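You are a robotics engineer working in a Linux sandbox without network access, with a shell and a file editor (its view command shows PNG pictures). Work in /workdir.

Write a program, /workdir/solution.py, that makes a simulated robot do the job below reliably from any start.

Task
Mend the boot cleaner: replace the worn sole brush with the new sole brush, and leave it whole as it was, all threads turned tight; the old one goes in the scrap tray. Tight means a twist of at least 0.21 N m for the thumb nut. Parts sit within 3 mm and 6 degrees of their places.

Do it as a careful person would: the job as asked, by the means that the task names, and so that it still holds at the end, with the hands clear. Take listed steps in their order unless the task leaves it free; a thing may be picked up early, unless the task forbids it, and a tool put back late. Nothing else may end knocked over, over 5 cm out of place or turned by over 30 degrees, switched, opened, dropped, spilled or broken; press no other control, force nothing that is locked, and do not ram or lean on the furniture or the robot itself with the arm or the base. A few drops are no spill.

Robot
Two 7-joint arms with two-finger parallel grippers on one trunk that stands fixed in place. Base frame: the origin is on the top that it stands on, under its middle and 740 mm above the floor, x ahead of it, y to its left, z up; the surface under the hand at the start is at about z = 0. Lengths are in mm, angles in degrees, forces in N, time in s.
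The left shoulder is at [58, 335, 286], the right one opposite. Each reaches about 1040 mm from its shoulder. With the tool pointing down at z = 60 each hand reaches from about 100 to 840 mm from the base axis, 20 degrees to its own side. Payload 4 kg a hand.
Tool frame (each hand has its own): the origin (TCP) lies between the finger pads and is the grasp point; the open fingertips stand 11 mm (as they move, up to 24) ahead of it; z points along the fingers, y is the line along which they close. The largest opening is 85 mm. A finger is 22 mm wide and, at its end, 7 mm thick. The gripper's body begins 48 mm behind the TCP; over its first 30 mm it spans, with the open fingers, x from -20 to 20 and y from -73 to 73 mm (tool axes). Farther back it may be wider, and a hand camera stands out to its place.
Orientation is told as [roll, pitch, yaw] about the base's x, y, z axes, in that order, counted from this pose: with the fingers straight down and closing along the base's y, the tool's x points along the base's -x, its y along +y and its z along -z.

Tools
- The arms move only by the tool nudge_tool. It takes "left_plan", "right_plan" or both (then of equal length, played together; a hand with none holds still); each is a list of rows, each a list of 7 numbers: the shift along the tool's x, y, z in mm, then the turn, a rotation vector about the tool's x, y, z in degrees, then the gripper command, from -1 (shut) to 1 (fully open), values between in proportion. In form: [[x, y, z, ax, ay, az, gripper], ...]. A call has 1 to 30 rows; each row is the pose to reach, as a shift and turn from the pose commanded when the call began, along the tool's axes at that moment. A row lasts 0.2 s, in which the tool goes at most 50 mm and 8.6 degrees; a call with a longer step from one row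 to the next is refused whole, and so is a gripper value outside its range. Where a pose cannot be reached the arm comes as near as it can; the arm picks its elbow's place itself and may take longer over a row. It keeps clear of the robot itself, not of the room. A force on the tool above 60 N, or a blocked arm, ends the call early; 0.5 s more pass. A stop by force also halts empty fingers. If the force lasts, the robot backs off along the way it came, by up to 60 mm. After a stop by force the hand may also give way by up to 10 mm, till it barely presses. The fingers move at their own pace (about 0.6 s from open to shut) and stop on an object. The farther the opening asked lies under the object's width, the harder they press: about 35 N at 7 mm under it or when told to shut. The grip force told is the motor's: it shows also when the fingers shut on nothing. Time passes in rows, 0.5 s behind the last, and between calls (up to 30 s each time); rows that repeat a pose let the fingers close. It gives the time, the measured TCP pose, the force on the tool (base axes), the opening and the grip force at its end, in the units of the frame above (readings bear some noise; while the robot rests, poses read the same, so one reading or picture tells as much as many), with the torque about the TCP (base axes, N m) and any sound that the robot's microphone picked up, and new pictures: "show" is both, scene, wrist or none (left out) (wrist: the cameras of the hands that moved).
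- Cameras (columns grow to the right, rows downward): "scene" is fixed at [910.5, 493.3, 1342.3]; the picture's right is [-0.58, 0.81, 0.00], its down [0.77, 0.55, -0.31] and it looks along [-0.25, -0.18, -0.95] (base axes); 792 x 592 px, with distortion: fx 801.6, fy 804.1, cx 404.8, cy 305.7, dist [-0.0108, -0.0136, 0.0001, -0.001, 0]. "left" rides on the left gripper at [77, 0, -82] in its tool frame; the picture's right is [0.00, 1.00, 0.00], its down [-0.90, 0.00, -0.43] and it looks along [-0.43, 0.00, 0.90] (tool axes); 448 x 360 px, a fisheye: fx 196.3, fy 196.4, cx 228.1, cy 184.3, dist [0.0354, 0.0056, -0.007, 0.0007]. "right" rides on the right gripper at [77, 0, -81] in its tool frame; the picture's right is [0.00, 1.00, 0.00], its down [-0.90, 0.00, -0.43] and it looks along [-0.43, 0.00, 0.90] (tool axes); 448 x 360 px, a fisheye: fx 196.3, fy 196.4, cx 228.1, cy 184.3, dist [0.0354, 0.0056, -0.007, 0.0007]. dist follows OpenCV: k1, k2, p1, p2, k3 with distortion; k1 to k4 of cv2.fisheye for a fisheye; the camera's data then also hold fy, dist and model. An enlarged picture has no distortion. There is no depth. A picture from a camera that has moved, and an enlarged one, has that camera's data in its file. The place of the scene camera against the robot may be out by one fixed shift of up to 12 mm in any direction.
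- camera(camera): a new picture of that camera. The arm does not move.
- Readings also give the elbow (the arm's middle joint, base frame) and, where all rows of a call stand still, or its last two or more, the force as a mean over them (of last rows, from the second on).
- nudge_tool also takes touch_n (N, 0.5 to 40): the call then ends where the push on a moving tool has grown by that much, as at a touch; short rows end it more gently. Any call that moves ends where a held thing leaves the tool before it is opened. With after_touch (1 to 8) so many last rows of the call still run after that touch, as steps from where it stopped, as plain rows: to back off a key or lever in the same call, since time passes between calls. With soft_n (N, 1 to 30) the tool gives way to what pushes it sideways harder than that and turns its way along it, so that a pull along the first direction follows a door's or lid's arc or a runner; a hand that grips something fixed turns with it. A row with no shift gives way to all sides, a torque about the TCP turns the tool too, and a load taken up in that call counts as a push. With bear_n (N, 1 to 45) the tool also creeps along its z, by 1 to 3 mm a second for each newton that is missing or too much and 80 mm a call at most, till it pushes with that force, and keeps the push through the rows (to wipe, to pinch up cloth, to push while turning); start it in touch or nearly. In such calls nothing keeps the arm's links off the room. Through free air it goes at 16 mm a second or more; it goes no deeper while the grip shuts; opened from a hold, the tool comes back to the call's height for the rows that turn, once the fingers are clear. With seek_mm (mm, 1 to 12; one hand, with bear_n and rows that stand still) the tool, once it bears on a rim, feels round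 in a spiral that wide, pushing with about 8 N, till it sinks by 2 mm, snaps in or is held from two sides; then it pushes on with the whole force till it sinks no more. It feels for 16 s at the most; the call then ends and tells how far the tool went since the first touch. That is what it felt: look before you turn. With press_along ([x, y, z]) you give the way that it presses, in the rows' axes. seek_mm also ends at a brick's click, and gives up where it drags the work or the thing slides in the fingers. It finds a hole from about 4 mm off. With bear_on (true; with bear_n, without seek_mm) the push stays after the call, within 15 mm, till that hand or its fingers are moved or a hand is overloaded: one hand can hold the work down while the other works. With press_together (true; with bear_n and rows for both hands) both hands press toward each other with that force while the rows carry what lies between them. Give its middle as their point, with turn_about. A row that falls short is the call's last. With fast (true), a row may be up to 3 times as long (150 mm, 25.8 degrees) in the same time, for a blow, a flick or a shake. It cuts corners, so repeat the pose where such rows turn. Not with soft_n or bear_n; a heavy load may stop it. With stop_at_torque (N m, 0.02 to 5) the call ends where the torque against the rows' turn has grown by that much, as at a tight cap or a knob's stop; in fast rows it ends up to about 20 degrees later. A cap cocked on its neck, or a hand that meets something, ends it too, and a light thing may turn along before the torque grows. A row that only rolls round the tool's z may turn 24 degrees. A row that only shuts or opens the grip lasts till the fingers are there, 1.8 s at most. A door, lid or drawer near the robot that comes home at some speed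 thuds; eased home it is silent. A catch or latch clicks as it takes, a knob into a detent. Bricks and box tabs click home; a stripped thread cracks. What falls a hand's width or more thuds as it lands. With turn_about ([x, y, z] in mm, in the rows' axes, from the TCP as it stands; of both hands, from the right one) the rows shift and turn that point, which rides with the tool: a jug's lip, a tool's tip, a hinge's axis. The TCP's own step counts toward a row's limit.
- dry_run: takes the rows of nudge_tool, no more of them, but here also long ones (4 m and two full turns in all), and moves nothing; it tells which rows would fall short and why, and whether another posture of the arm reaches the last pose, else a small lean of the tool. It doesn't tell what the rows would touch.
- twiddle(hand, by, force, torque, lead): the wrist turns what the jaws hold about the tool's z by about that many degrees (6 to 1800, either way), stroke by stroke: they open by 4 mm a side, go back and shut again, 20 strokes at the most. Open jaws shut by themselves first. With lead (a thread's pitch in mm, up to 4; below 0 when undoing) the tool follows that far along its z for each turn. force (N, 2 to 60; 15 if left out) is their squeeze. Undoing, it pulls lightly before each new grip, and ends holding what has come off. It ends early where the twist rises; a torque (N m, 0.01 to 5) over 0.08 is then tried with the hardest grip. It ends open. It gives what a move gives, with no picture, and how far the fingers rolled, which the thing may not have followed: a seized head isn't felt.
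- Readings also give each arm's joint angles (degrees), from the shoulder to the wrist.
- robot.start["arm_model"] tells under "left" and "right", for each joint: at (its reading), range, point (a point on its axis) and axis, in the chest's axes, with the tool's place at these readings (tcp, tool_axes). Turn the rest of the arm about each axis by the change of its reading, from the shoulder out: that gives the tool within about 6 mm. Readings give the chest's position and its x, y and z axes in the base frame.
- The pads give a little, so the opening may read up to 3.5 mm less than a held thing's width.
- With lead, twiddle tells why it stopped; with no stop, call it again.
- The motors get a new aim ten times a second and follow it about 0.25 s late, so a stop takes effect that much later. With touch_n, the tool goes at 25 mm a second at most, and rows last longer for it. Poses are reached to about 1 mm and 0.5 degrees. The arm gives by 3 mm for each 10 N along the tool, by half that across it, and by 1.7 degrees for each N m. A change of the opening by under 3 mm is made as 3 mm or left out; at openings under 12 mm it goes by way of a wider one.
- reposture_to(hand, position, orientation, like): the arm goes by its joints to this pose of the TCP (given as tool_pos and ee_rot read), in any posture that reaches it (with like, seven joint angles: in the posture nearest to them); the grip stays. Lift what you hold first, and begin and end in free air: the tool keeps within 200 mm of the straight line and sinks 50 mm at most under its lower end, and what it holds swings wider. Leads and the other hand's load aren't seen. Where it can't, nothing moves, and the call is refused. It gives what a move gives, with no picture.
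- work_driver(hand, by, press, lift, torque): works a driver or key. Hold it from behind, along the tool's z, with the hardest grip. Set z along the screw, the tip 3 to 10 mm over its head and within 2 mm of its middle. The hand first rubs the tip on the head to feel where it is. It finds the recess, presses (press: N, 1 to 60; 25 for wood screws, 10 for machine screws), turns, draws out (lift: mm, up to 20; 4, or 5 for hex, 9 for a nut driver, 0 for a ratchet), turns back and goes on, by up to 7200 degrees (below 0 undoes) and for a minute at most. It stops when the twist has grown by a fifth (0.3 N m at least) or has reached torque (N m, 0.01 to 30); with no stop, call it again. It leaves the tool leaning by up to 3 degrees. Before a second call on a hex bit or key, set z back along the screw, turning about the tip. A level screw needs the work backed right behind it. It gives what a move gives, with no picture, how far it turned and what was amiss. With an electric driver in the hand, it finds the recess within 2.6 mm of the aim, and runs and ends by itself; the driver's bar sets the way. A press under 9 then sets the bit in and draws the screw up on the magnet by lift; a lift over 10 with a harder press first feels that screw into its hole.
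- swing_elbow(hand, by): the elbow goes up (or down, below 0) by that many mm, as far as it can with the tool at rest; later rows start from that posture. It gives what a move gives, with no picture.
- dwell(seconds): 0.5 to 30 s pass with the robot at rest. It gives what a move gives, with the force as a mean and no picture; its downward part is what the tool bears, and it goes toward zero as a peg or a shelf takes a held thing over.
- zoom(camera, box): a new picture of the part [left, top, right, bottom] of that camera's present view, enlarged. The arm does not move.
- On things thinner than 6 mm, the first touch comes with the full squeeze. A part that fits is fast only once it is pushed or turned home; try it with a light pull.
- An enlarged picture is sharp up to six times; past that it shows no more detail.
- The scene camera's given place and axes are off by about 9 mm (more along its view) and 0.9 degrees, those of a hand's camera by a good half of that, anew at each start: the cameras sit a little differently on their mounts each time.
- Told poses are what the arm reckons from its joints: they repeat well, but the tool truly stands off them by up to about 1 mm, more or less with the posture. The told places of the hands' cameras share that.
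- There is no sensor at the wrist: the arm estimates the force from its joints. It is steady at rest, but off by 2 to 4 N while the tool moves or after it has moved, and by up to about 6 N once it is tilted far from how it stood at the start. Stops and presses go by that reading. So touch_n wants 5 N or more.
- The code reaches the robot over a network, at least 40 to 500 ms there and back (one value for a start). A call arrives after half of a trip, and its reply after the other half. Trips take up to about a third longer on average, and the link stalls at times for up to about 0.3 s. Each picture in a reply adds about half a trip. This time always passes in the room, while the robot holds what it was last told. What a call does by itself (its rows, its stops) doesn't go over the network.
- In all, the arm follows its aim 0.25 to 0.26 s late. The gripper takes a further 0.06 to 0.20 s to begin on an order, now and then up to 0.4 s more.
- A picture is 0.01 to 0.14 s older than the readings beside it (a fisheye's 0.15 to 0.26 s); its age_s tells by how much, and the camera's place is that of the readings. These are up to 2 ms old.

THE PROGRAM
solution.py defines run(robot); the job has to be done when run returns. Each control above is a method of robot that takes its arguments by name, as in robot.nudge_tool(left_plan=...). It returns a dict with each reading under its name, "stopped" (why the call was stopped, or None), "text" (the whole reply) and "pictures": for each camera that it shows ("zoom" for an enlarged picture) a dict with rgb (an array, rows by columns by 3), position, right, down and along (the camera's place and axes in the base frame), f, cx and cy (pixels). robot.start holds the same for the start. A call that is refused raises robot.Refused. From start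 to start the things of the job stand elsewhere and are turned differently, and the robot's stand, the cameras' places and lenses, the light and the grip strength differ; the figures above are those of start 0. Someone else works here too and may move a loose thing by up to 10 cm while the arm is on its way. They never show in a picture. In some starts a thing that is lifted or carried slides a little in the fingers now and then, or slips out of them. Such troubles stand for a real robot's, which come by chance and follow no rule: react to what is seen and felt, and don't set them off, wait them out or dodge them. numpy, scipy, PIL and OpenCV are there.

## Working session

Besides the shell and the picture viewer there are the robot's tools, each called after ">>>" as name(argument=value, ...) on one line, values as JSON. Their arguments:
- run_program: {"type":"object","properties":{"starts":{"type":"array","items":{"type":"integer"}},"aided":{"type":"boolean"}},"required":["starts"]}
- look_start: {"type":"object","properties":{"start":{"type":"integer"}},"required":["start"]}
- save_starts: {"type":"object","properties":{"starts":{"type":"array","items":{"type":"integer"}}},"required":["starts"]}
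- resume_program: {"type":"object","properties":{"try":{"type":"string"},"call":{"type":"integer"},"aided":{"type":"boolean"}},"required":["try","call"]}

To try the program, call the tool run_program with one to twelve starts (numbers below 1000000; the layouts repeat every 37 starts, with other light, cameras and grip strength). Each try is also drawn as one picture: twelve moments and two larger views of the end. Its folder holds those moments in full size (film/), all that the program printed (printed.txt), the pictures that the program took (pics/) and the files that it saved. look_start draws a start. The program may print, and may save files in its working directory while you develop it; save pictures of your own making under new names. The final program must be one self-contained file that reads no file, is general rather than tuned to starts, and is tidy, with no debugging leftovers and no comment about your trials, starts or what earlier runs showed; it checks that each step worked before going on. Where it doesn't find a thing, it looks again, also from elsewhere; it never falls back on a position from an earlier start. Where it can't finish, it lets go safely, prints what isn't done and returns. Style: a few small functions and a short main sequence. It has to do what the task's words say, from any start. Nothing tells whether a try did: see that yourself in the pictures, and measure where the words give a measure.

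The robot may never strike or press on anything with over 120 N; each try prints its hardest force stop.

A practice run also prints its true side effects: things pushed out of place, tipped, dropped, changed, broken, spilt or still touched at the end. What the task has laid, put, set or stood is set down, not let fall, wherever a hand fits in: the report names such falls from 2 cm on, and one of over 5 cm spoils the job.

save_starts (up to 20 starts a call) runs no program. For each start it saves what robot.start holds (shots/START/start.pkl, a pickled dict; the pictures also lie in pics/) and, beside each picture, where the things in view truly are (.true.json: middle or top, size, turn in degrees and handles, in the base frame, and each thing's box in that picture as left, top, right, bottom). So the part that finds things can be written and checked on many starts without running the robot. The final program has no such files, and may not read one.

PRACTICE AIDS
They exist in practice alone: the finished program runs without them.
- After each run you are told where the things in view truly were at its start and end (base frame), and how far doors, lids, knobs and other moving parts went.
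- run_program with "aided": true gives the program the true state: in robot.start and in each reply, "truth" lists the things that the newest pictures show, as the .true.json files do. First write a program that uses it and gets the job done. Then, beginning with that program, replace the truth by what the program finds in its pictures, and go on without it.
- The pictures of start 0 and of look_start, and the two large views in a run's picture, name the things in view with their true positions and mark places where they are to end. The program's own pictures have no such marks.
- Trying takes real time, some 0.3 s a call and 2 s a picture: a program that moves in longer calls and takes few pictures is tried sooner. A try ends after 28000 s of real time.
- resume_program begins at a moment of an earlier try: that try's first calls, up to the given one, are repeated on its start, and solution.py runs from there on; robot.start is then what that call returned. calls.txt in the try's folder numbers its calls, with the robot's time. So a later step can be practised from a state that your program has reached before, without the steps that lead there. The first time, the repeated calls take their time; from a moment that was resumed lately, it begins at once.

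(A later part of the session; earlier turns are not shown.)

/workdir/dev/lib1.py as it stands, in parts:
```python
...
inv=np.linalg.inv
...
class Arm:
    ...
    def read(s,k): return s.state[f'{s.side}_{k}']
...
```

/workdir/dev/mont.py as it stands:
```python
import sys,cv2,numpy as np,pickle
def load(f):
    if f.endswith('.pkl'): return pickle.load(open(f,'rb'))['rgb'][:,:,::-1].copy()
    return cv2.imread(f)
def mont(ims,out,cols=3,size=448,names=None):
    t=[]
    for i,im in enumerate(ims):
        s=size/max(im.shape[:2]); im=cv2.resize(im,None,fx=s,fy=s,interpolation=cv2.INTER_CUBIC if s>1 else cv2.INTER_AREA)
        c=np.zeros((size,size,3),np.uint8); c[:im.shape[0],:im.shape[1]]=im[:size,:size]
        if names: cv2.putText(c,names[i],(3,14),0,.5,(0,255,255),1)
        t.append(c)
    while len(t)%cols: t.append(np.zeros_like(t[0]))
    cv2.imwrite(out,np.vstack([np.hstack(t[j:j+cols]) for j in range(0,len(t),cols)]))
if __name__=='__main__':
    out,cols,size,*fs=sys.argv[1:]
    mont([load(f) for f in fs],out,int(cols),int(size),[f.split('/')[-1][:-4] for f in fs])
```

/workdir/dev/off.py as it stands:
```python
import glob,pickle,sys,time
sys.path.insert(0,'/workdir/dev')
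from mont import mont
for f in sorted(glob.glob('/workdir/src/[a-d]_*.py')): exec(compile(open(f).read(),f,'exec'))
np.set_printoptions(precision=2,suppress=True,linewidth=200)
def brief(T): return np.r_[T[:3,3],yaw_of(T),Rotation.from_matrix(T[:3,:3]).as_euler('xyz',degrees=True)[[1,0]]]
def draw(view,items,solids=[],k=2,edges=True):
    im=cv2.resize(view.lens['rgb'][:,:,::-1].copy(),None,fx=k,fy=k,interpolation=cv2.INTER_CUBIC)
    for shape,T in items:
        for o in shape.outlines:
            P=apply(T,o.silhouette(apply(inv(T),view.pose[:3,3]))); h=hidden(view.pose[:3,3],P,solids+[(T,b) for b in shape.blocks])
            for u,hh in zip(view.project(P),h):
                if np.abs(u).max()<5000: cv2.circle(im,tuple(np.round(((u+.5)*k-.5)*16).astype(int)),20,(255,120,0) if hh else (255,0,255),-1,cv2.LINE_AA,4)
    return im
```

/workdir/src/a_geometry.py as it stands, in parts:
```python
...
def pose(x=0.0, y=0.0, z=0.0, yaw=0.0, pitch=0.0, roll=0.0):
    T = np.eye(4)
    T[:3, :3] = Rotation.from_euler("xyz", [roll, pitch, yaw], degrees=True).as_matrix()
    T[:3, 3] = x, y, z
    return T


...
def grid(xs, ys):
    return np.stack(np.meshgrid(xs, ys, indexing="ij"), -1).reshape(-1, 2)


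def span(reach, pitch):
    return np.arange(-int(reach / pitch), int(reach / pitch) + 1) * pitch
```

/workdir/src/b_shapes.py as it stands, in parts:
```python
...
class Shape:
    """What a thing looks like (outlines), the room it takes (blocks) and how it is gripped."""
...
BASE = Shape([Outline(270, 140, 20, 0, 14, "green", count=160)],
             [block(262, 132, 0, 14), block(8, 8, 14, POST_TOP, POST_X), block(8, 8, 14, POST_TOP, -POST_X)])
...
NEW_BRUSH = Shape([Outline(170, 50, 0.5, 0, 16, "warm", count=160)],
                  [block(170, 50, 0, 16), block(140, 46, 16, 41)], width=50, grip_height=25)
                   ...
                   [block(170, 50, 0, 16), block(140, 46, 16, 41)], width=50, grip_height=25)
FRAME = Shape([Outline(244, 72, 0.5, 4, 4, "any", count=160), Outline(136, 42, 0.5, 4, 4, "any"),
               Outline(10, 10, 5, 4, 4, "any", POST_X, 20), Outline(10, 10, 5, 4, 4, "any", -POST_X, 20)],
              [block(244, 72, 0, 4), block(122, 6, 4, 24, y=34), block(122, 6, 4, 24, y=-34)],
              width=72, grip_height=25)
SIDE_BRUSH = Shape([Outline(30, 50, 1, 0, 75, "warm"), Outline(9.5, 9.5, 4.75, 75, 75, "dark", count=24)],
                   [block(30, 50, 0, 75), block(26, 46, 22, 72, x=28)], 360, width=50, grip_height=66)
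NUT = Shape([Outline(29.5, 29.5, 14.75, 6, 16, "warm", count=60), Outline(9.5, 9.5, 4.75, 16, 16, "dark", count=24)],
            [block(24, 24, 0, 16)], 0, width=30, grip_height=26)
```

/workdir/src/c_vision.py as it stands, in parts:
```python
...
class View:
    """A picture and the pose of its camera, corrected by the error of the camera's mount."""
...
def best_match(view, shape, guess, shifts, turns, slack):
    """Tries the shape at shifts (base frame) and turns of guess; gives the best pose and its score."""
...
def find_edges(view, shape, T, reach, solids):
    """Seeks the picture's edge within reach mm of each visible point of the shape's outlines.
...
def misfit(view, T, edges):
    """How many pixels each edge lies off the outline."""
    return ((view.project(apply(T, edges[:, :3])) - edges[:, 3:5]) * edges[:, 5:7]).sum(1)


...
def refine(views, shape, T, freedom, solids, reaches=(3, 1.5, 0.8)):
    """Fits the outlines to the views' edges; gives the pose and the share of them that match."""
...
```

View /tmp/m.png

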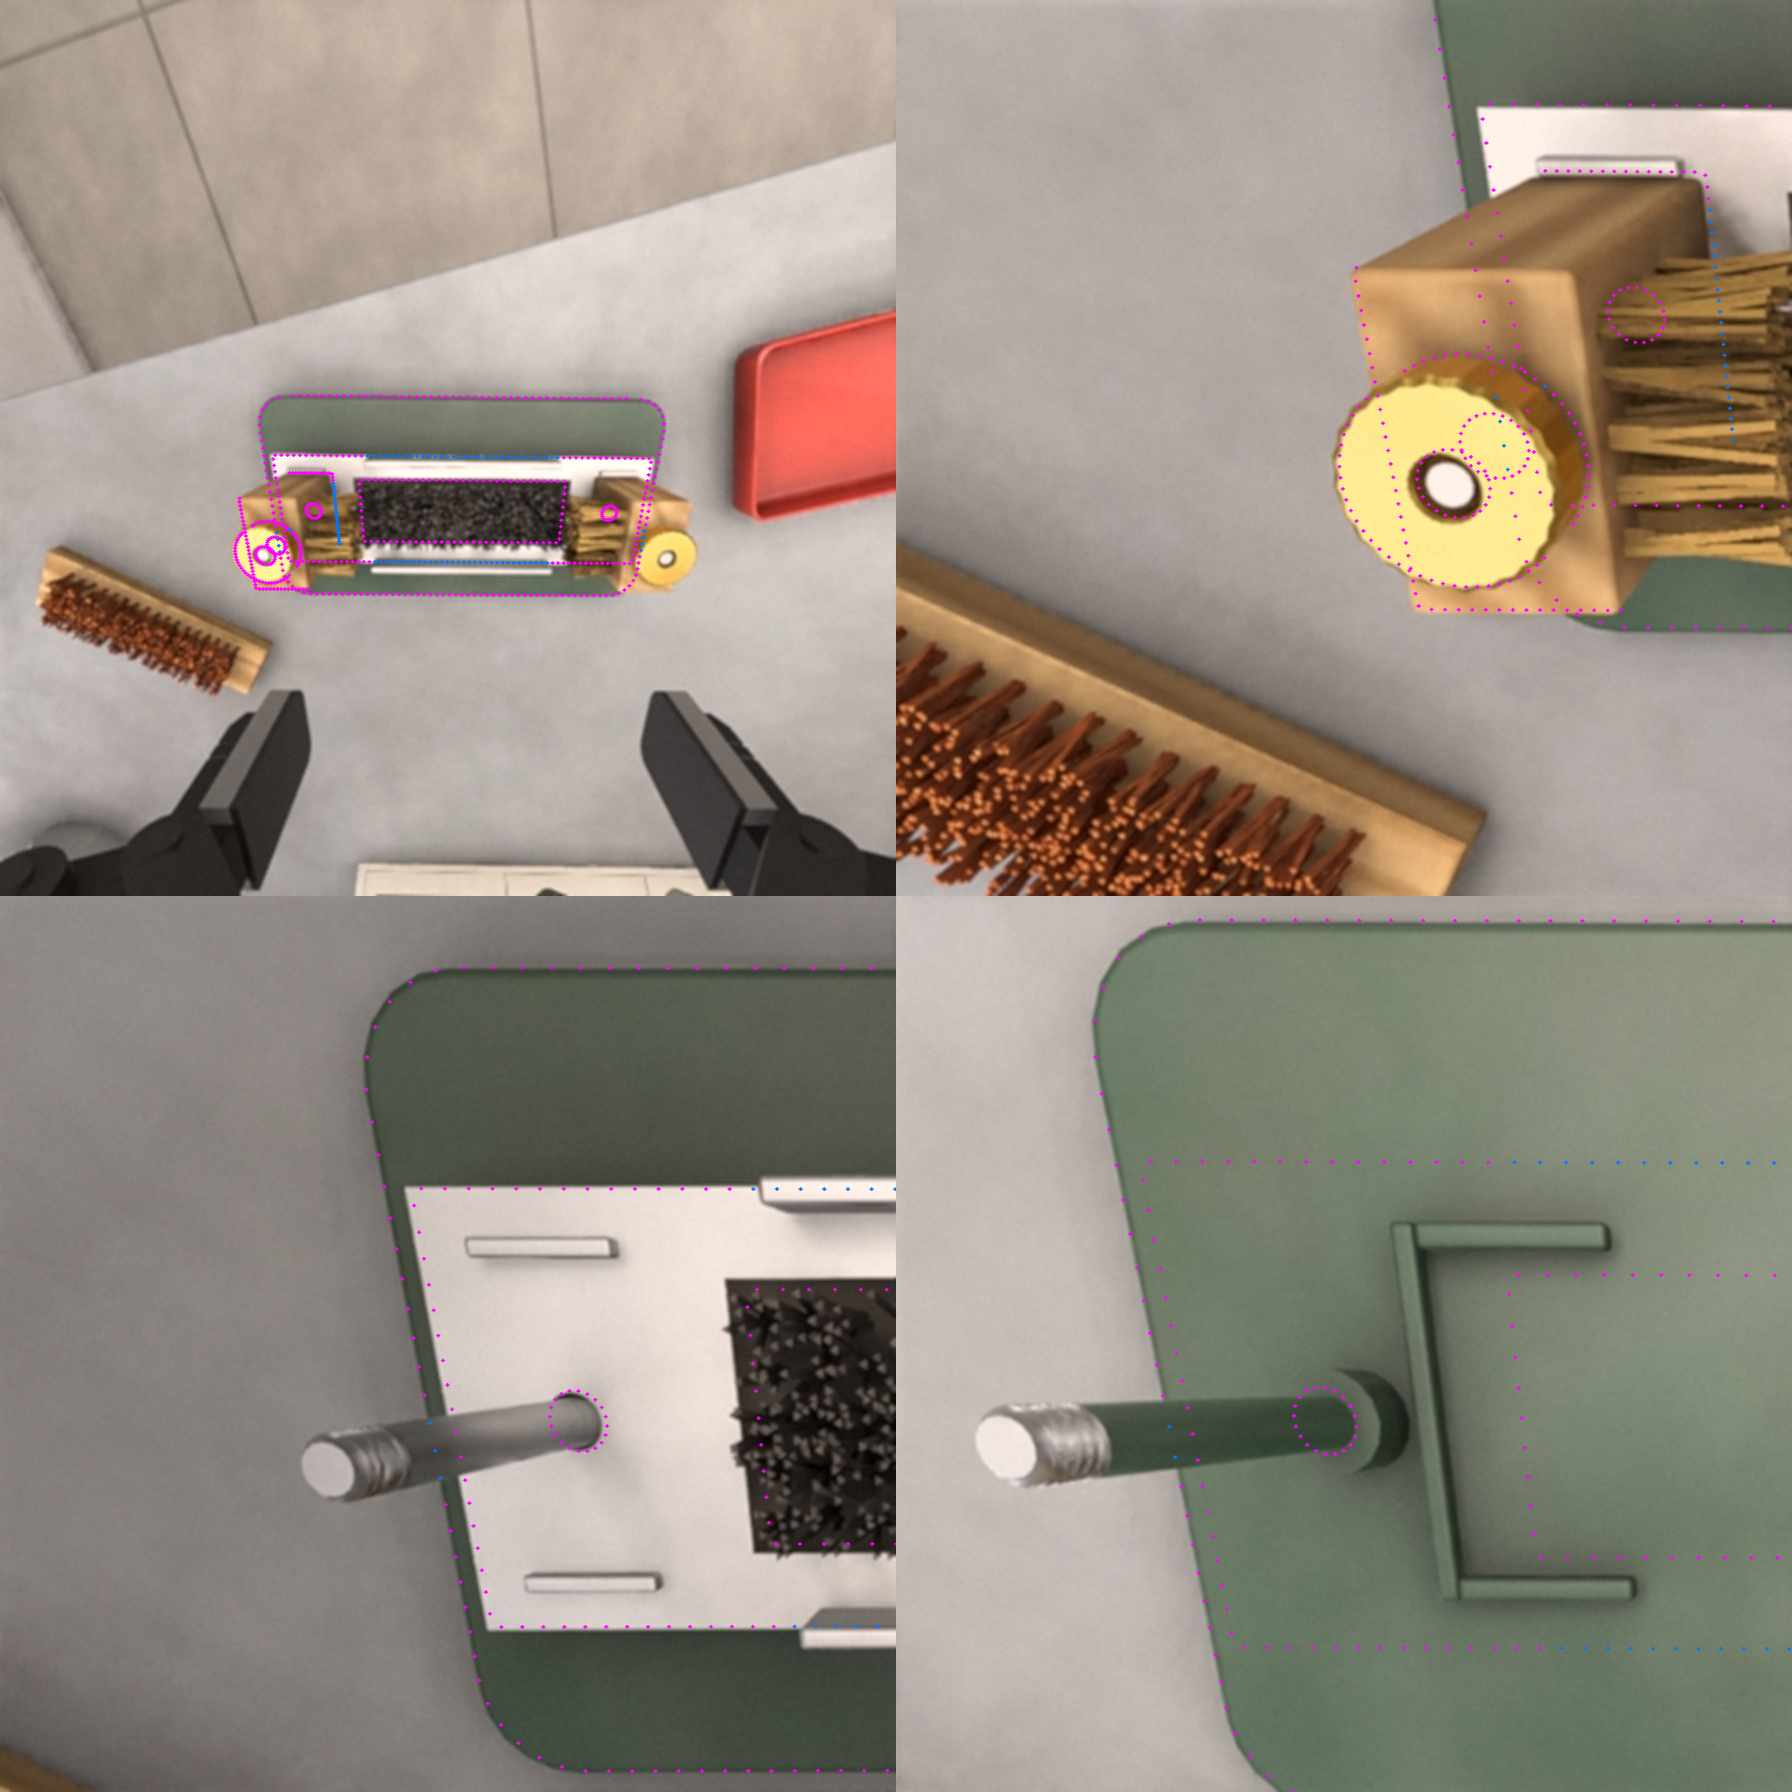

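```bash
cd /workdir; cat >> dev/off.py <<'EOF'
def sides(view,shape,T,solids=[],reach=2):
    for k,o in enumerate(shape.outlines):
        s=Shape([o],shape.blocks); e,n=find_edges(view,s,T,reach,solids)
        if not len(e): continue
        r=-misfit(view,T,e)*e[:,7]
        idx=np.argmin(norm(e[:,None,:2]-o.points[None,:,:2],axis=2),1); N=o.normals[idx]; out=[]
        for name,v in(('+x',[1,0,0]),('-x',[-1,0,0]),('+y',[0,1,0]),('-y',[0,-1,0])):
            m=N@v>.8
            if m.sum()>1: out.append(f"{name}{'b' if np.median(e[m,2])<o.points[0,2]-.1 else 't'} {np.median(r[m]):+.2f}({m.sum()})")
        print('      outline',k,' '.join(out))
EOF
sed -i 's/Outline(136, 42, 0.5/Outline(144, 45, 0.5/' src/b_shapes.py
cat > /tmp/a.py <<'EOF'
exec(open('/workdir/dev/off.py').read())
ims=[]
for run in('008_start0','008_start37'):
    L=lambda n:pickle.load(open(glob.glob(f'/workdir/runs/{run}/l{n:02d}*')[0],'rb'))
    m,m2,B2,B3=pickle.load(open(f'/tmp/{run}.pkl','rb'))
    F=pose(620,60,0,30)
    S=pose(330,110,0,21)
    for n,shape,T,hand in [(41,BASE,B3,0),(33,FRAME,F,0),(34,FRAME,F,0),(35,FRAME,F,0),(32,FRAME,pose(0,0,-22),1),(18,SIDE_BRUSH,S,0),(19,SIDE_BRUSH,S,0),(16,SIDE_BRUSH,pose(0,0,-66,180),1),(22,SIDE_BRUSH,pose(0,0,-66,0),1),(13,NUT,pose(300,-20),0),(11,NUT,pose(0,0,-27),1),(45,NEW_BRUSH,pose(220,238,0,136),0)]:
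        p=L(n); v=View(p,m2)
        if hand: T=p['hand']@T
        T,s=best_match(v,shape,T,grid(span(6,1),span(6,1)),span(2,1) if shape.symmetry else [0],1.5)
        T,q=refine([v],shape,T,LEVEL if hand else FLAT,[])
        print(n,p['opening'],brief(inv(p['hand'])@T if hand else T),round(s,2),round(q,2), 'free',brief(inv(p['hand'])@refine([v],shape,T,FREE,[])[0]) if hand else ''); sides(v,shape,T)
        if run=='008_start0' and n not in(41,33,34): ims.append(draw(v,[(shape,T)]))
mont(ims,'/tmp/m.png',3,600)
EOF
python3 /tmp/a.py; grep -n "TRUTH keeper" -B3 runs/008_start0/printed.txt | cut -c1-170 | head -5
```

```text
41 66.4 [478.76 274.2   -0.   165.57   0.    -0.  ] 0.55 1.0 free 
      outline 0 +xt -0.02(24) -xt +0.02(23) +yt -0.18(52) -yt -0.07(52)
33 85.3 [621.73  60.21   0.    29.58   0.    -0.  ] 0.91 0.81 free 
      outline 0 +xt +0.75(18) -xt +2.47(18) +yt +0.77(28) -yt +0.62(28)
      outline 1 +xt -1.47(9) -xt +0.29(9) +yt +0.05(31) -yt +0.04(31)
      outline 2 +xt -0.46(4) -xt -0.99(4) +yt -0.62(4) -yt -0.76(4)
      outline 3 +xt -3.32(2) -xt +0.82(4) +yt -1.45(4) -yt -1.54(4)
34 85.3 [621.15  59.27   0.    29.62   0.     0.  ] 0.92 0.74 free 
      outline 0 +xt +1.65(18) -xt +1.68(18) +yt +0.79(28) -yt +0.75(28)
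      outline 1 +xt -0.47(9) -xt -0.36(9) +yt +0.33(31) -yt +0.08(31)
      outline 2 +xt +0.34(4) -xt -1.95(4) +yt -0.90(4) -yt -1.03(4)
      outline 3 +xt -2.16(4) -xt +0.29(4) +yt -1.18(4) -yt -1.01(4)
35 85.3 [619.45  58.85   0.    29.8    0.     0.  ] 0.39 0.67 free 
      outline 0 -xt +0.02(18) +yt +0.72(14) -yt +0.13(14)
      outline 1 -xt -1.68(9) +yt +0.25(8) -yt +0.04(8)
      outline 3 +xt -0.08(4) -xt -0.65(4) +yt -0.12(4) -yt -0.67(4)
32 72.0 [ -1.62   0.92 -20.93  -0.4   -0.    -0.  ] 0.68 0.64 free [ -2.18   0.88 -20.54  -0.43  -0.59   0.15]
      outline 0 +yt -0.05(27) -yt -0.04(25)
      outline 1 +xt +0.13(9) -xt -0.04(9) +yt +0.01(31) -yt -0.02(31)
      outline 2 +xt +1.32(4) +yt -0.33(3) -yt -0.29(3)
      outline 3 +xt -1.57(4) -xt +0.53(4) +yt -0.56(4) -yt -0.57(4)
18 70.3 [329.78 108.38   0.    20.47  -0.    -0.  ] 0.78 1.0 free 
      outline 0 -xt +0.00(25) +yt +0.34(15) -yt +0.16(14)
      outline 1 +xt +0.03(4) -xt +0.04(4) +yt +0.19(4) -yt +0.12(4)
19 70.3 [331.09 107.25   0.    20.47   0.    -0.  ] 0.85 0.87 free 
      outline 0 +xt +0.47(16) -xt +0.05(25) +yt +0.39(15) -yt +0.10(15)
      outline 1 +xt +0.08(4) -xt +0.05(4) +yt -0.01(4) -yt +0.04(4)
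16 50.0 [ -1.07   0.93 -64.62 179.5    0.     0.  ] 0.69 0.97 free [ -0.15   0.58 -64.64 179.23   0.86   0.28]
      outline 0 -xt +0.04(25) +yt -0.04(15) -yt -0.04(13)
      outline 1 +xt +0.23(4) -xt +0.59(4) +yt +0.26(4) -yt +0.15(4)
22 50.0 [ -1.82   1.76 -65.03  -0.87  -0.     0.  ] 0.47 0.77 free [ -1.76   1.92 -65.05  -0.73  -0.02   0.14]
      outline 0 +xt +0.05(15) +yt -0.01(14) -yt -0.03(11)
      outline 1 +xt +0.63(4) -xt +0.05(4) +yt +0.17(4) -yt +0.16(4)
13 43.7 [300.94 -21.5    0.    -0.8    0.    -0.  ] 1.0 1.0 free 
      outline 0 +xb -0.18(12) -xt -0.11(12) +yt +0.11(12) -yt +0.18(12)
      outline 1 +xt -0.08(4) -xt -0.28(4) +yt +0.12(4) -yt -0.00(4)
11 29.6 [ -1.06   0.66 -23.06  45.74   0.     0.  ] 0.96 0.42 free [ -2.59   0.54 -21.74  29.65   0.56   0.28]
      outline 0 +xt -0.71(12) -xb -0.20(12) +yb -0.17(12) -yt -0.66(12)
      outline 1 +xt +0.12(4) -xt +0.09(4) +yt +0.08(4) -yt +0.07(4)
45 66.4 [220.99 237.32   0.   135.94  -0.     0.  ] 0.89 0.77 free 
      outline 0 +xt +1.44(18) -xt +0.19(18) +yt +0.91(6) -yt +0.03(62)
41 66.6 [474.55 276.39  -0.   166.25  -0.    -0.  ] 0.6 1.0 free 
      outline 0 +xt +0.03(24) -xt -0.00(24) +yt -0.21(52) -yt -0.07(52)
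33 85.1 [618.33  61.17   0.    31.25   0.     0.  ] 0.93 0.77 free 
      outline 0 +xt +1.05(18) -xt +1.91(18) +yt +0.47(28) -yt +0.51(28)
      outline 1 +xt -0.98(9) -xt +0.20(9) +yt +0.10(31) -yt +0.06(31)
      outline 2 +xt -0.07(4) -xt -1.18(4) +yt -0.58(4) -yt -0.74(4)
      outline 3 +xt -2.39(4) -xt +0.62(4) +yt -0.96(4) -yt -1.01(4)
34 85.1 [618.98  62.27   0.    31.39  -0.     0.  ] 0.93 0.76 free 
      outline 0 +xt +1.34(18) -xt +1.26(18) +yt +0.46(28) -yt +0.50(28)
      outline 1 +xt -0.39(9) -xt -0.28(9) +yt +0.24(31) -yt +0.10(31)
      outline 2 +xt +0.32(4) -xt -1.63(4) +yt -0.68(4) -yt -0.67(4)
      outline 3 +xt -1.72(4) -xt +0.12(4) +yt -0.78(4) -yt -0.65(4)
35 85.1 [617.59  61.6    0.    31.42   0.     0.  ] 0.37 0.88 free 
      outline 0 -xt +0.01(18) +yt +0.54(14) -yt +0.16(14)
      outline 1 -xt -1.46(9) +yt +0.28(7) -yt +0.11(7)
      outline 3 +xt -0.10(4) -xt -0.50(4) +yt -0.13(4) -yt -0.48(4)
32 72.0 [  0.77  -0.11 -19.27   0.26   0.    -0.  ] 0.67 0.88 free [  0.84  -0.09 -19.27   0.26   0.07  -0.16]
      outline 0 -xt -0.01(18) +yt +0.03(25) -yt +0.07(25)
      outline 1 +xt -0.46(9) -xt -1.18(9) +yt +0.02(31) -yt +0.00(31)
      outline 2 +xt -0.21(4) -xt -1.54(4) +yt -0.78(4) -yt -0.60(4)
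      outline 3 +xt -0.14(3) -xt -0.39(4) +yt -0.31(4) -yt -0.30(4)
18 70.4 [331.04 109.77   0.    21.41   0.    -0.  ] 0.47 0.62 free 
      outline 0 -xt +0.13(14) +yt +0.12(15) -yt +0.14(14)
      outline 1 +xt +0.20(4) +yt +0.40(4)
19 70.4 [322.79 107.05   0.    21.33   0.     0.  ] 0.57 0.6 free 
      outline 0 -xt +0.64(10) +yt +0.06(10) -yt +0.05(11)
      outline 1 +xt +0.11(4) -xt +0.09(4) +yt +0.38(4) -yt +0.75(4)
16 49.9 [  -0.86   -0.02  -65.97 -179.17   -0.      0.  ] 0.38 0.54 free [  -1.92   -0.36  -65.91 -179.46   -0.96    0.29]
      outline 0 -xt +0.02(14) +yt +0.04(15) -yt -0.00(13)
      outline 1 -xt -0.95(4) +yt -0.34(4) -yt +0.69(3)
22 49.9 [  2.33   0.25 -65.69   0.21  -0.     0.  ] 0.76 0.88 free [  2.58   0.4  -65.62   0.27  -0.34   0.13]
      outline 0 +xt +0.07(15) -xb -0.22(25) +yt -0.00(15) -yt +0.01(15)
      outline 1 +xt +0.67(4) -xt +0.10(4) +yt +0.18(4) -yt +0.17(4)
13 44.5 [298.1  -20.56  -0.    24.17   0.     0.  ] 0.99 0.96 free 
      outline 0 +xb -0.56(12) -xt -0.24(12) +yt +0.02(12) -yt -0.00(12)
      outline 1 +xt -0.11(4) -xt -0.55(4) +yt +0.24(4) -yt +0.25(4)
11 29.1 [ -0.94   1.55 -23.04 -12.63   0.     0.  ] 0.96 0.84 free [ -0.18   1.58 -24.25 -18.79   1.27  -0.34]
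      outline 0 +xt -0.46(12) -xb -0.52(12) +yt -0.54(10) -yb -0.61(12)
      outline 1 +xt +0.38(4) -xt -0.21(4) +yt -0.17(4) -yt -0.11(4)
45 66.6 [219.95 239.79   0.   136.99  -0.     0.  ] 0.88 0.77 free 
      outline 0 +xt +1.20(18) -xt +0.19(18) +yt +0.96(6) -yt -0.00(62)
97-line t271.6 p[476.8, 276.0, 52.4] r[-0.1, 0.3, 166.2] err[ 1.2  0.3  0.4 -0.1  0.3  0.2] F[0.7, 0.5, 0.0] Tz0.01 o85.3/0.1 q3,7 52.8,53.3 
98-grip t273.0 p[476.7, 275.9, 52.6] r[-0.1, 0.4, 166.2] err[ 1.2  0.4  0.6 -0.1  0.4  0.2] F[0.7, 0.6, -0.5] Tz-0.03 o72.0/34.6 q3,7 52.7,53.4 
99-line t275.8 p[476.4, 275.6, 166.0] r[-0.1, 0.3, 166.2] err[ 1.5  0.8  1.  -0.1  0.3  0.2] F[2.0, 1.7, -2.6] Tz-0.06 o72.0/34.6 q3,7 63.2,42.1 
100:   TRUTH keeper frame [478.0, 275.0, 155.0] 166.0 0
--
```

View /tmp/m.png

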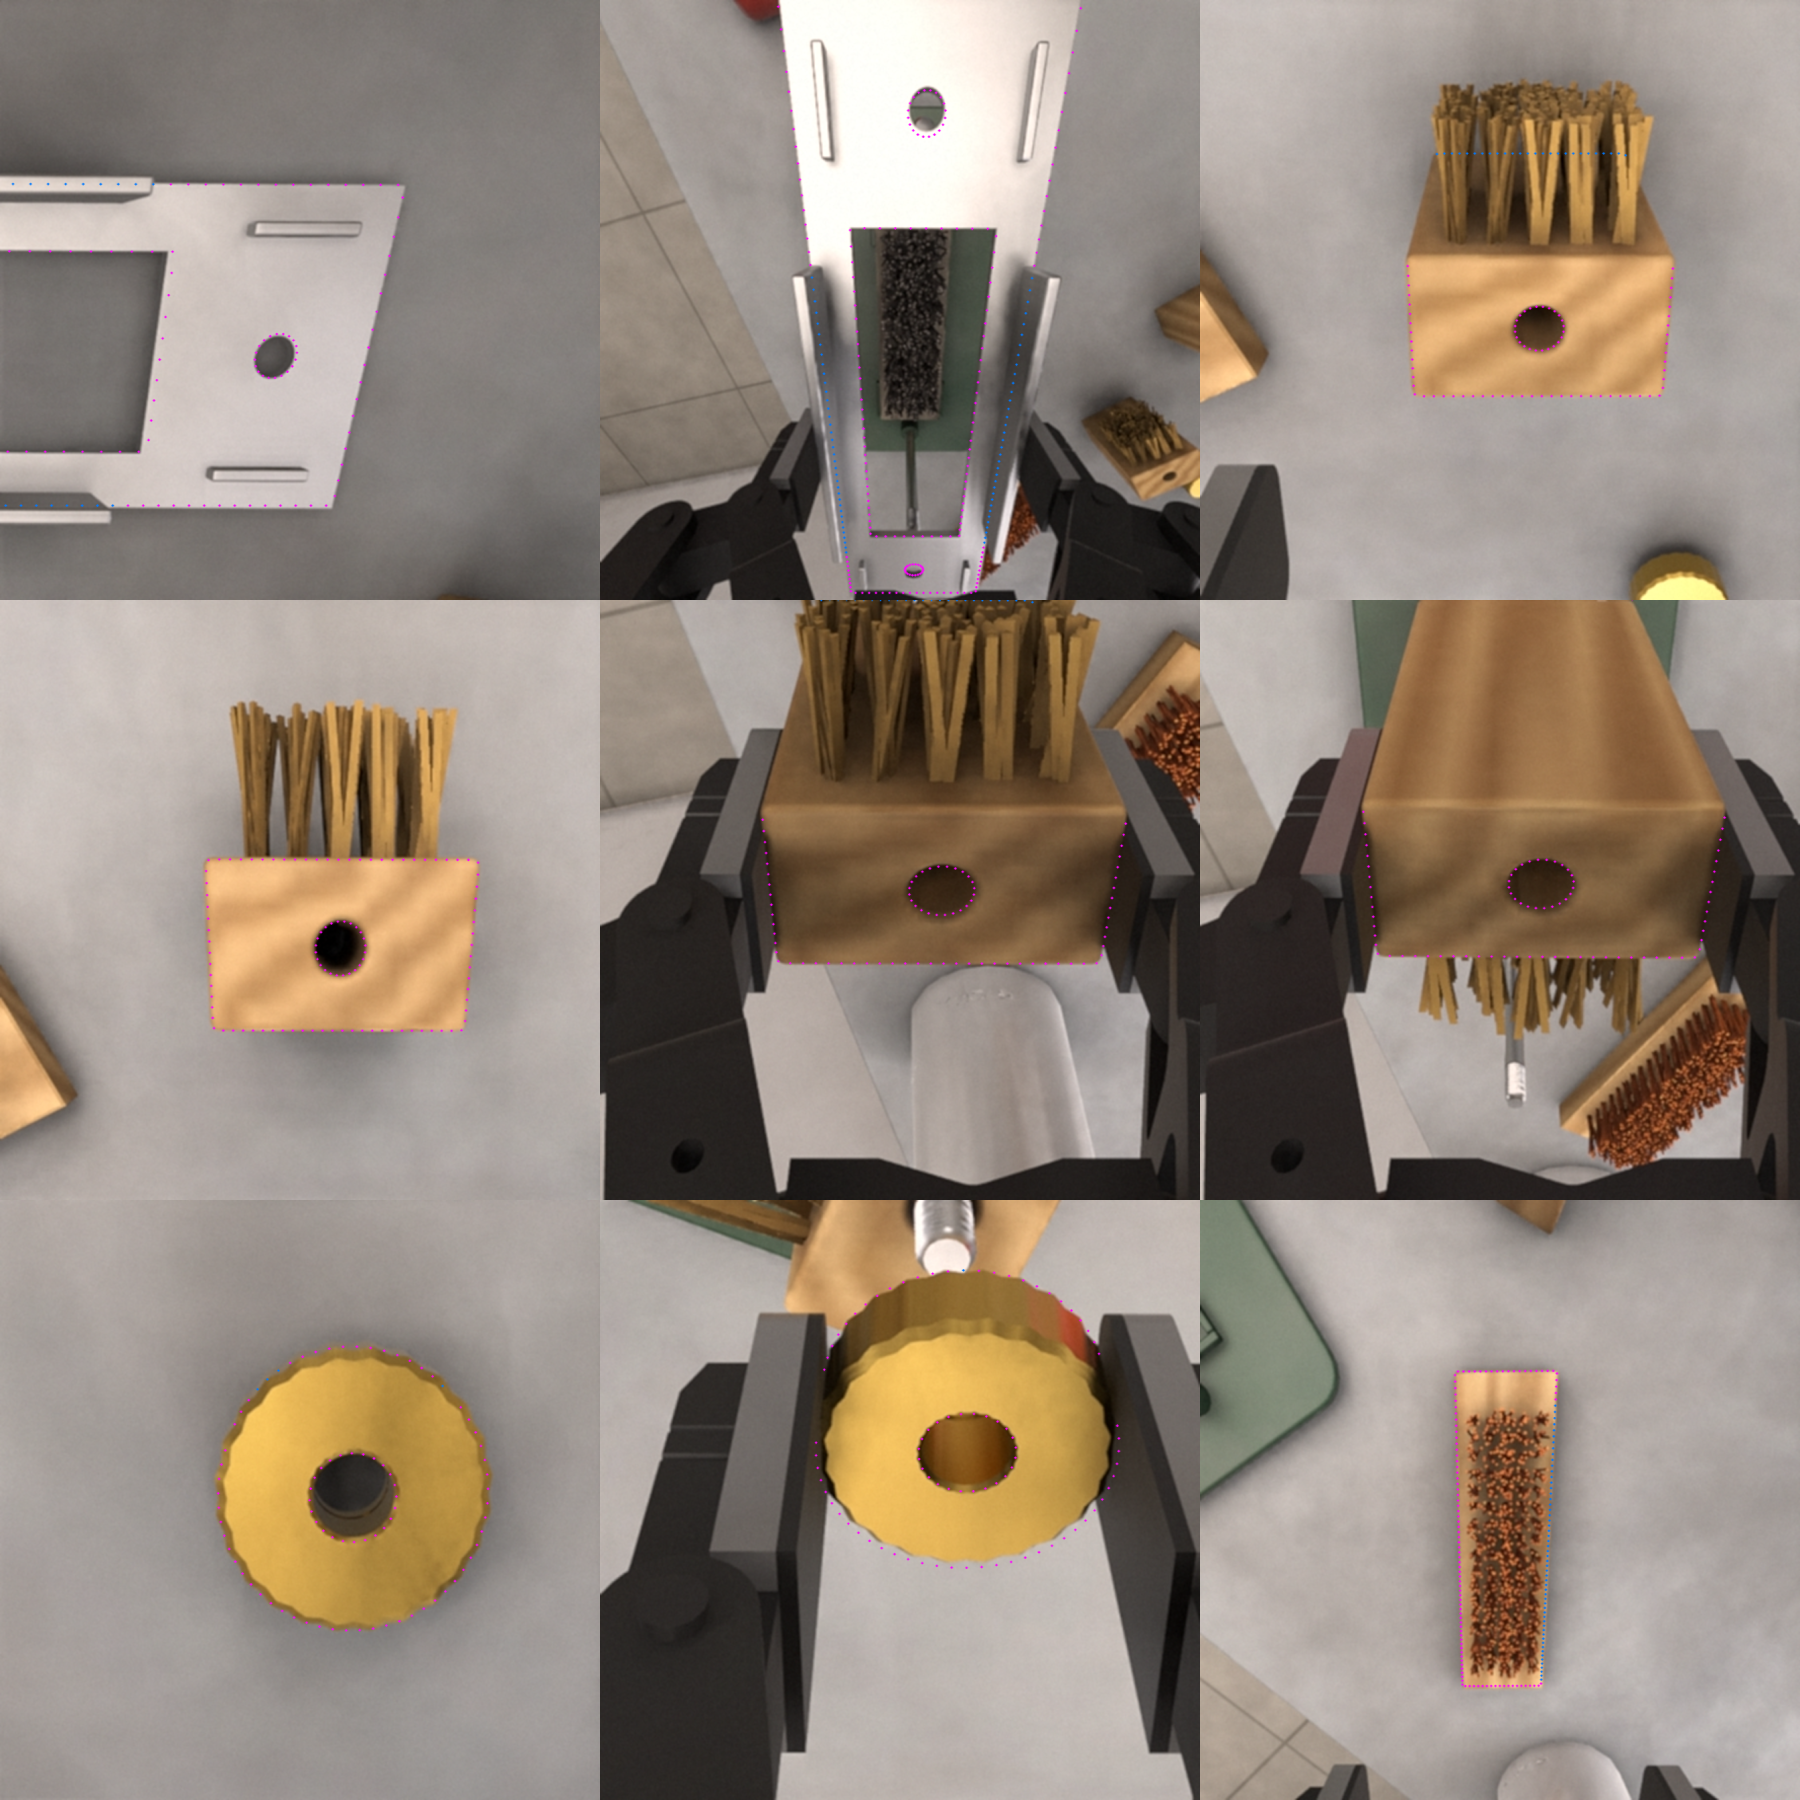

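```bash
cd /workdir; ls; ls dev src runs shots; cat src/a_geometry.py src/b_shapes.py
```

```text
dev
pics
runs
shots
solution.py
src
start0
dev:
cam.py
lib0.py
lib1.py
mont.py
off.py

runs:
002_start0
003_start0
004_start0
005_start0
007_start0
008_start0
008_start37

shots:
0
1
10
11
12
13
14
15
16
17
18
19
2
20
21
22
23
24
25
26
3
4
5
6
7
8
9

src:
a_geometry.py
b_shapes.py
c_vision.py
"""Mends the boot cleaner: takes it apart, swaps the sole brush and builds it up again.

Poses are 4x4 matrices in the base frame, in mm. A hand's pose has its origin at the TCP, z up
the wrist, y along the fingers' travel and the camera on its -x side. A part's pose has its
origin in the middle of its underside.
"""
import cv2
import numpy as np
from numpy.linalg import inv, norm
from scipy.optimize import least_squares
from scipy.spatial.transform import Rotation


class Unfinished(Exception):
    """The job cannot go on."""


# ---------------------------------------------------------------- poses

def pose(x=0.0, y=0.0, z=0.0, yaw=0.0, pitch=0.0, roll=0.0):
    T = np.eye(4)
    T[:3, :3] = Rotation.from_euler("xyz", [roll, pitch, yaw], degrees=True).as_matrix()
    T[:3, 3] = x, y, z
    return T


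def step(d):
    """The pose of a shift and a rotation vector in degrees."""
    T = pose(*d[:3])
    T[:3, :3] = Rotation.from_rotvec(d[3:], degrees=True).as_matrix()
    return T


def step_between(A, B):
    D = inv(A) @ B
    return np.r_[D[:3, 3], Rotation.from_matrix(D[:3, :3]).as_rotvec(degrees=True)]


def apply(T, points):
    return np.asarray(points, float) @ T[:3, :3].T + T[:3, 3]


def wrap(angle):
    return (angle + 180) % 360 - 180


def bearing(v):
    return np.degrees(np.arctan2(v[1], v[0]))


def yaw_of(T):
    return bearing(T[:2, 0])


def tilt_of(T):
    return np.degrees(np.arccos(np.clip(T[2, 2], -1, 1)))


def raised(T, dz):
    return pose(z=dz) @ T


def at_height(T, z):
    return raised(T, z - T[2, 3])


def levelled(T):
    return pose(*T[:3, 3], yaw_of(T))


def apart(A, B):
    return norm(A[:2, 3] - B[:2, 3])


def grid(xs, ys):
    return np.stack(np.meshgrid(xs, ys, indexing="ij"), -1).reshape(-1, 2)


def span(reach, pitch):
    return np.arange(-int(reach / pitch), int(reach / pitch) + 1) * pitch


# ---------------------------------------------------------------- the parts' shapes

class Outline:
    """The rim of an upright prism with round corners, as points with outward normals.

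    cue names the colour in which the inside stands out from what lies round it.
    """

    def __init__(self, length, width, radius, bottom, top, cue, x=0.0, count=80):
        t = (np.arange(count) + 0.5) / count
        a, b, arc = length / 2 - radius, width / 2 - radius, np.pi / 2 * radius
        ends = np.cumsum([0] + [2 * b, arc, 2 * a, arc] * 2)
        knots = np.repeat([[a, -b], [a, b], [-a, b], [-a, -b], [a, -b]], 2, axis=0)[1:]
        angle = np.interp(t * ends[-1], ends, np.repeat(np.arange(5), 2)[:-1] * np.pi / 2)
        self.normals = np.c_[np.cos(angle), np.sin(angle), 0 * t]
        core = [np.interp(t * ends[-1], ends, knots[:, k]) for k in (0, 1)]
        self.points = np.c_[core[0] + x, core[1], 0 * t + top] + radius * self.normals
        self.drop, self.cue = top - bottom, cue

    def silhouette(self, eye):
        """The rim seen from eye (part frame): the bottom one where the side shows."""
        facing = ((eye[..., None, :] - self.points) * self.normals).sum(-1) > 0
        return self.points - facing[..., None] * [0, 0, self.drop]


def block(length, width, bottom, top, x=0.0, y=0.0):
    return np.array([[x - length / 2, y - width / 2, bottom], [x + length / 2, y + width / 2, top]])


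class Shape:
    """What a thing looks like (outlines), the room it takes (blocks) and how it is gripped."""

    def __init__(self, outlines, blocks, symmetry=180, width=0.0, grip_height=0.0):
        self.outlines, self.blocks, self.symmetry = outlines, blocks, symmetry
        self.width, self.grip_height = width, grip_height
        low, high = np.min(blocks, axis=(0, 1)), np.max(blocks, axis=(0, 1))
        self.height = high[2]
        self.corners = np.c_[np.repeat(grid(*np.c_[low, high][:2]), 2, axis=0), [0, high[2]] * 4]


POST_X, POST_TOP, PITCH = 100.0, 123.0, 1.25
BASE = Shape([Outline(270, 140, 20, 0, 14, "green", count=160)],
             [block(262, 132, 0, 14), block(8, 8, 14, POST_TOP, POST_X), block(8, 8, 14, POST_TOP, -POST_X)])
TRAY = Shape([Outline(220, 110, 10, 0, 30, "red")], [block(214, 104, 0, 30)])
NEW_BRUSH = Shape([Outline(170, 50, 0.5, 0, 16, "warm", count=160)],
                  [block(170, 50, 0, 16), block(140, 46, 16, 41)], width=50, grip_height=25)
WORN_BRUSH = Shape([Outline(170, 50, 0.5, 0, 16, "any", count=160)],
                   [block(170, 50, 0, 16), block(140, 46, 16, 41)], width=50, grip_height=25)
FRAME = Shape([Outline(244, 72, 0.5, 4, 4, "any", count=160), Outline(144, 45, 0.5, 4, 4, "any"),
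               Outline(10, 10, 5, 4, 4, "any", POST_X, 20), Outline(10, 10, 5, 4, 4, "any", -POST_X, 20)],
              [block(244, 72, 0, 4), block(122, 6, 4, 24, y=34), block(122, 6, 4, 24, y=-34)],
              width=72, grip_height=25)
SIDE_BRUSH = Shape([Outline(30, 50, 1, 0, 75, "warm"), Outline(9.5, 9.5, 4.75, 75, 75, "dark", count=24)],
                   [block(30, 50, 0, 75), block(26, 46, 22, 72, x=28)], 360, width=50, grip_height=66)
NUT = Shape([Outline(29.5, 29.5, 14.75, 6, 16, "warm", count=60), Outline(9.5, 9.5, 4.75, 16, 16, "dark", count=24)],
            [block(24, 24, 0, 16)], 0, width=30, grip_height=26)
```

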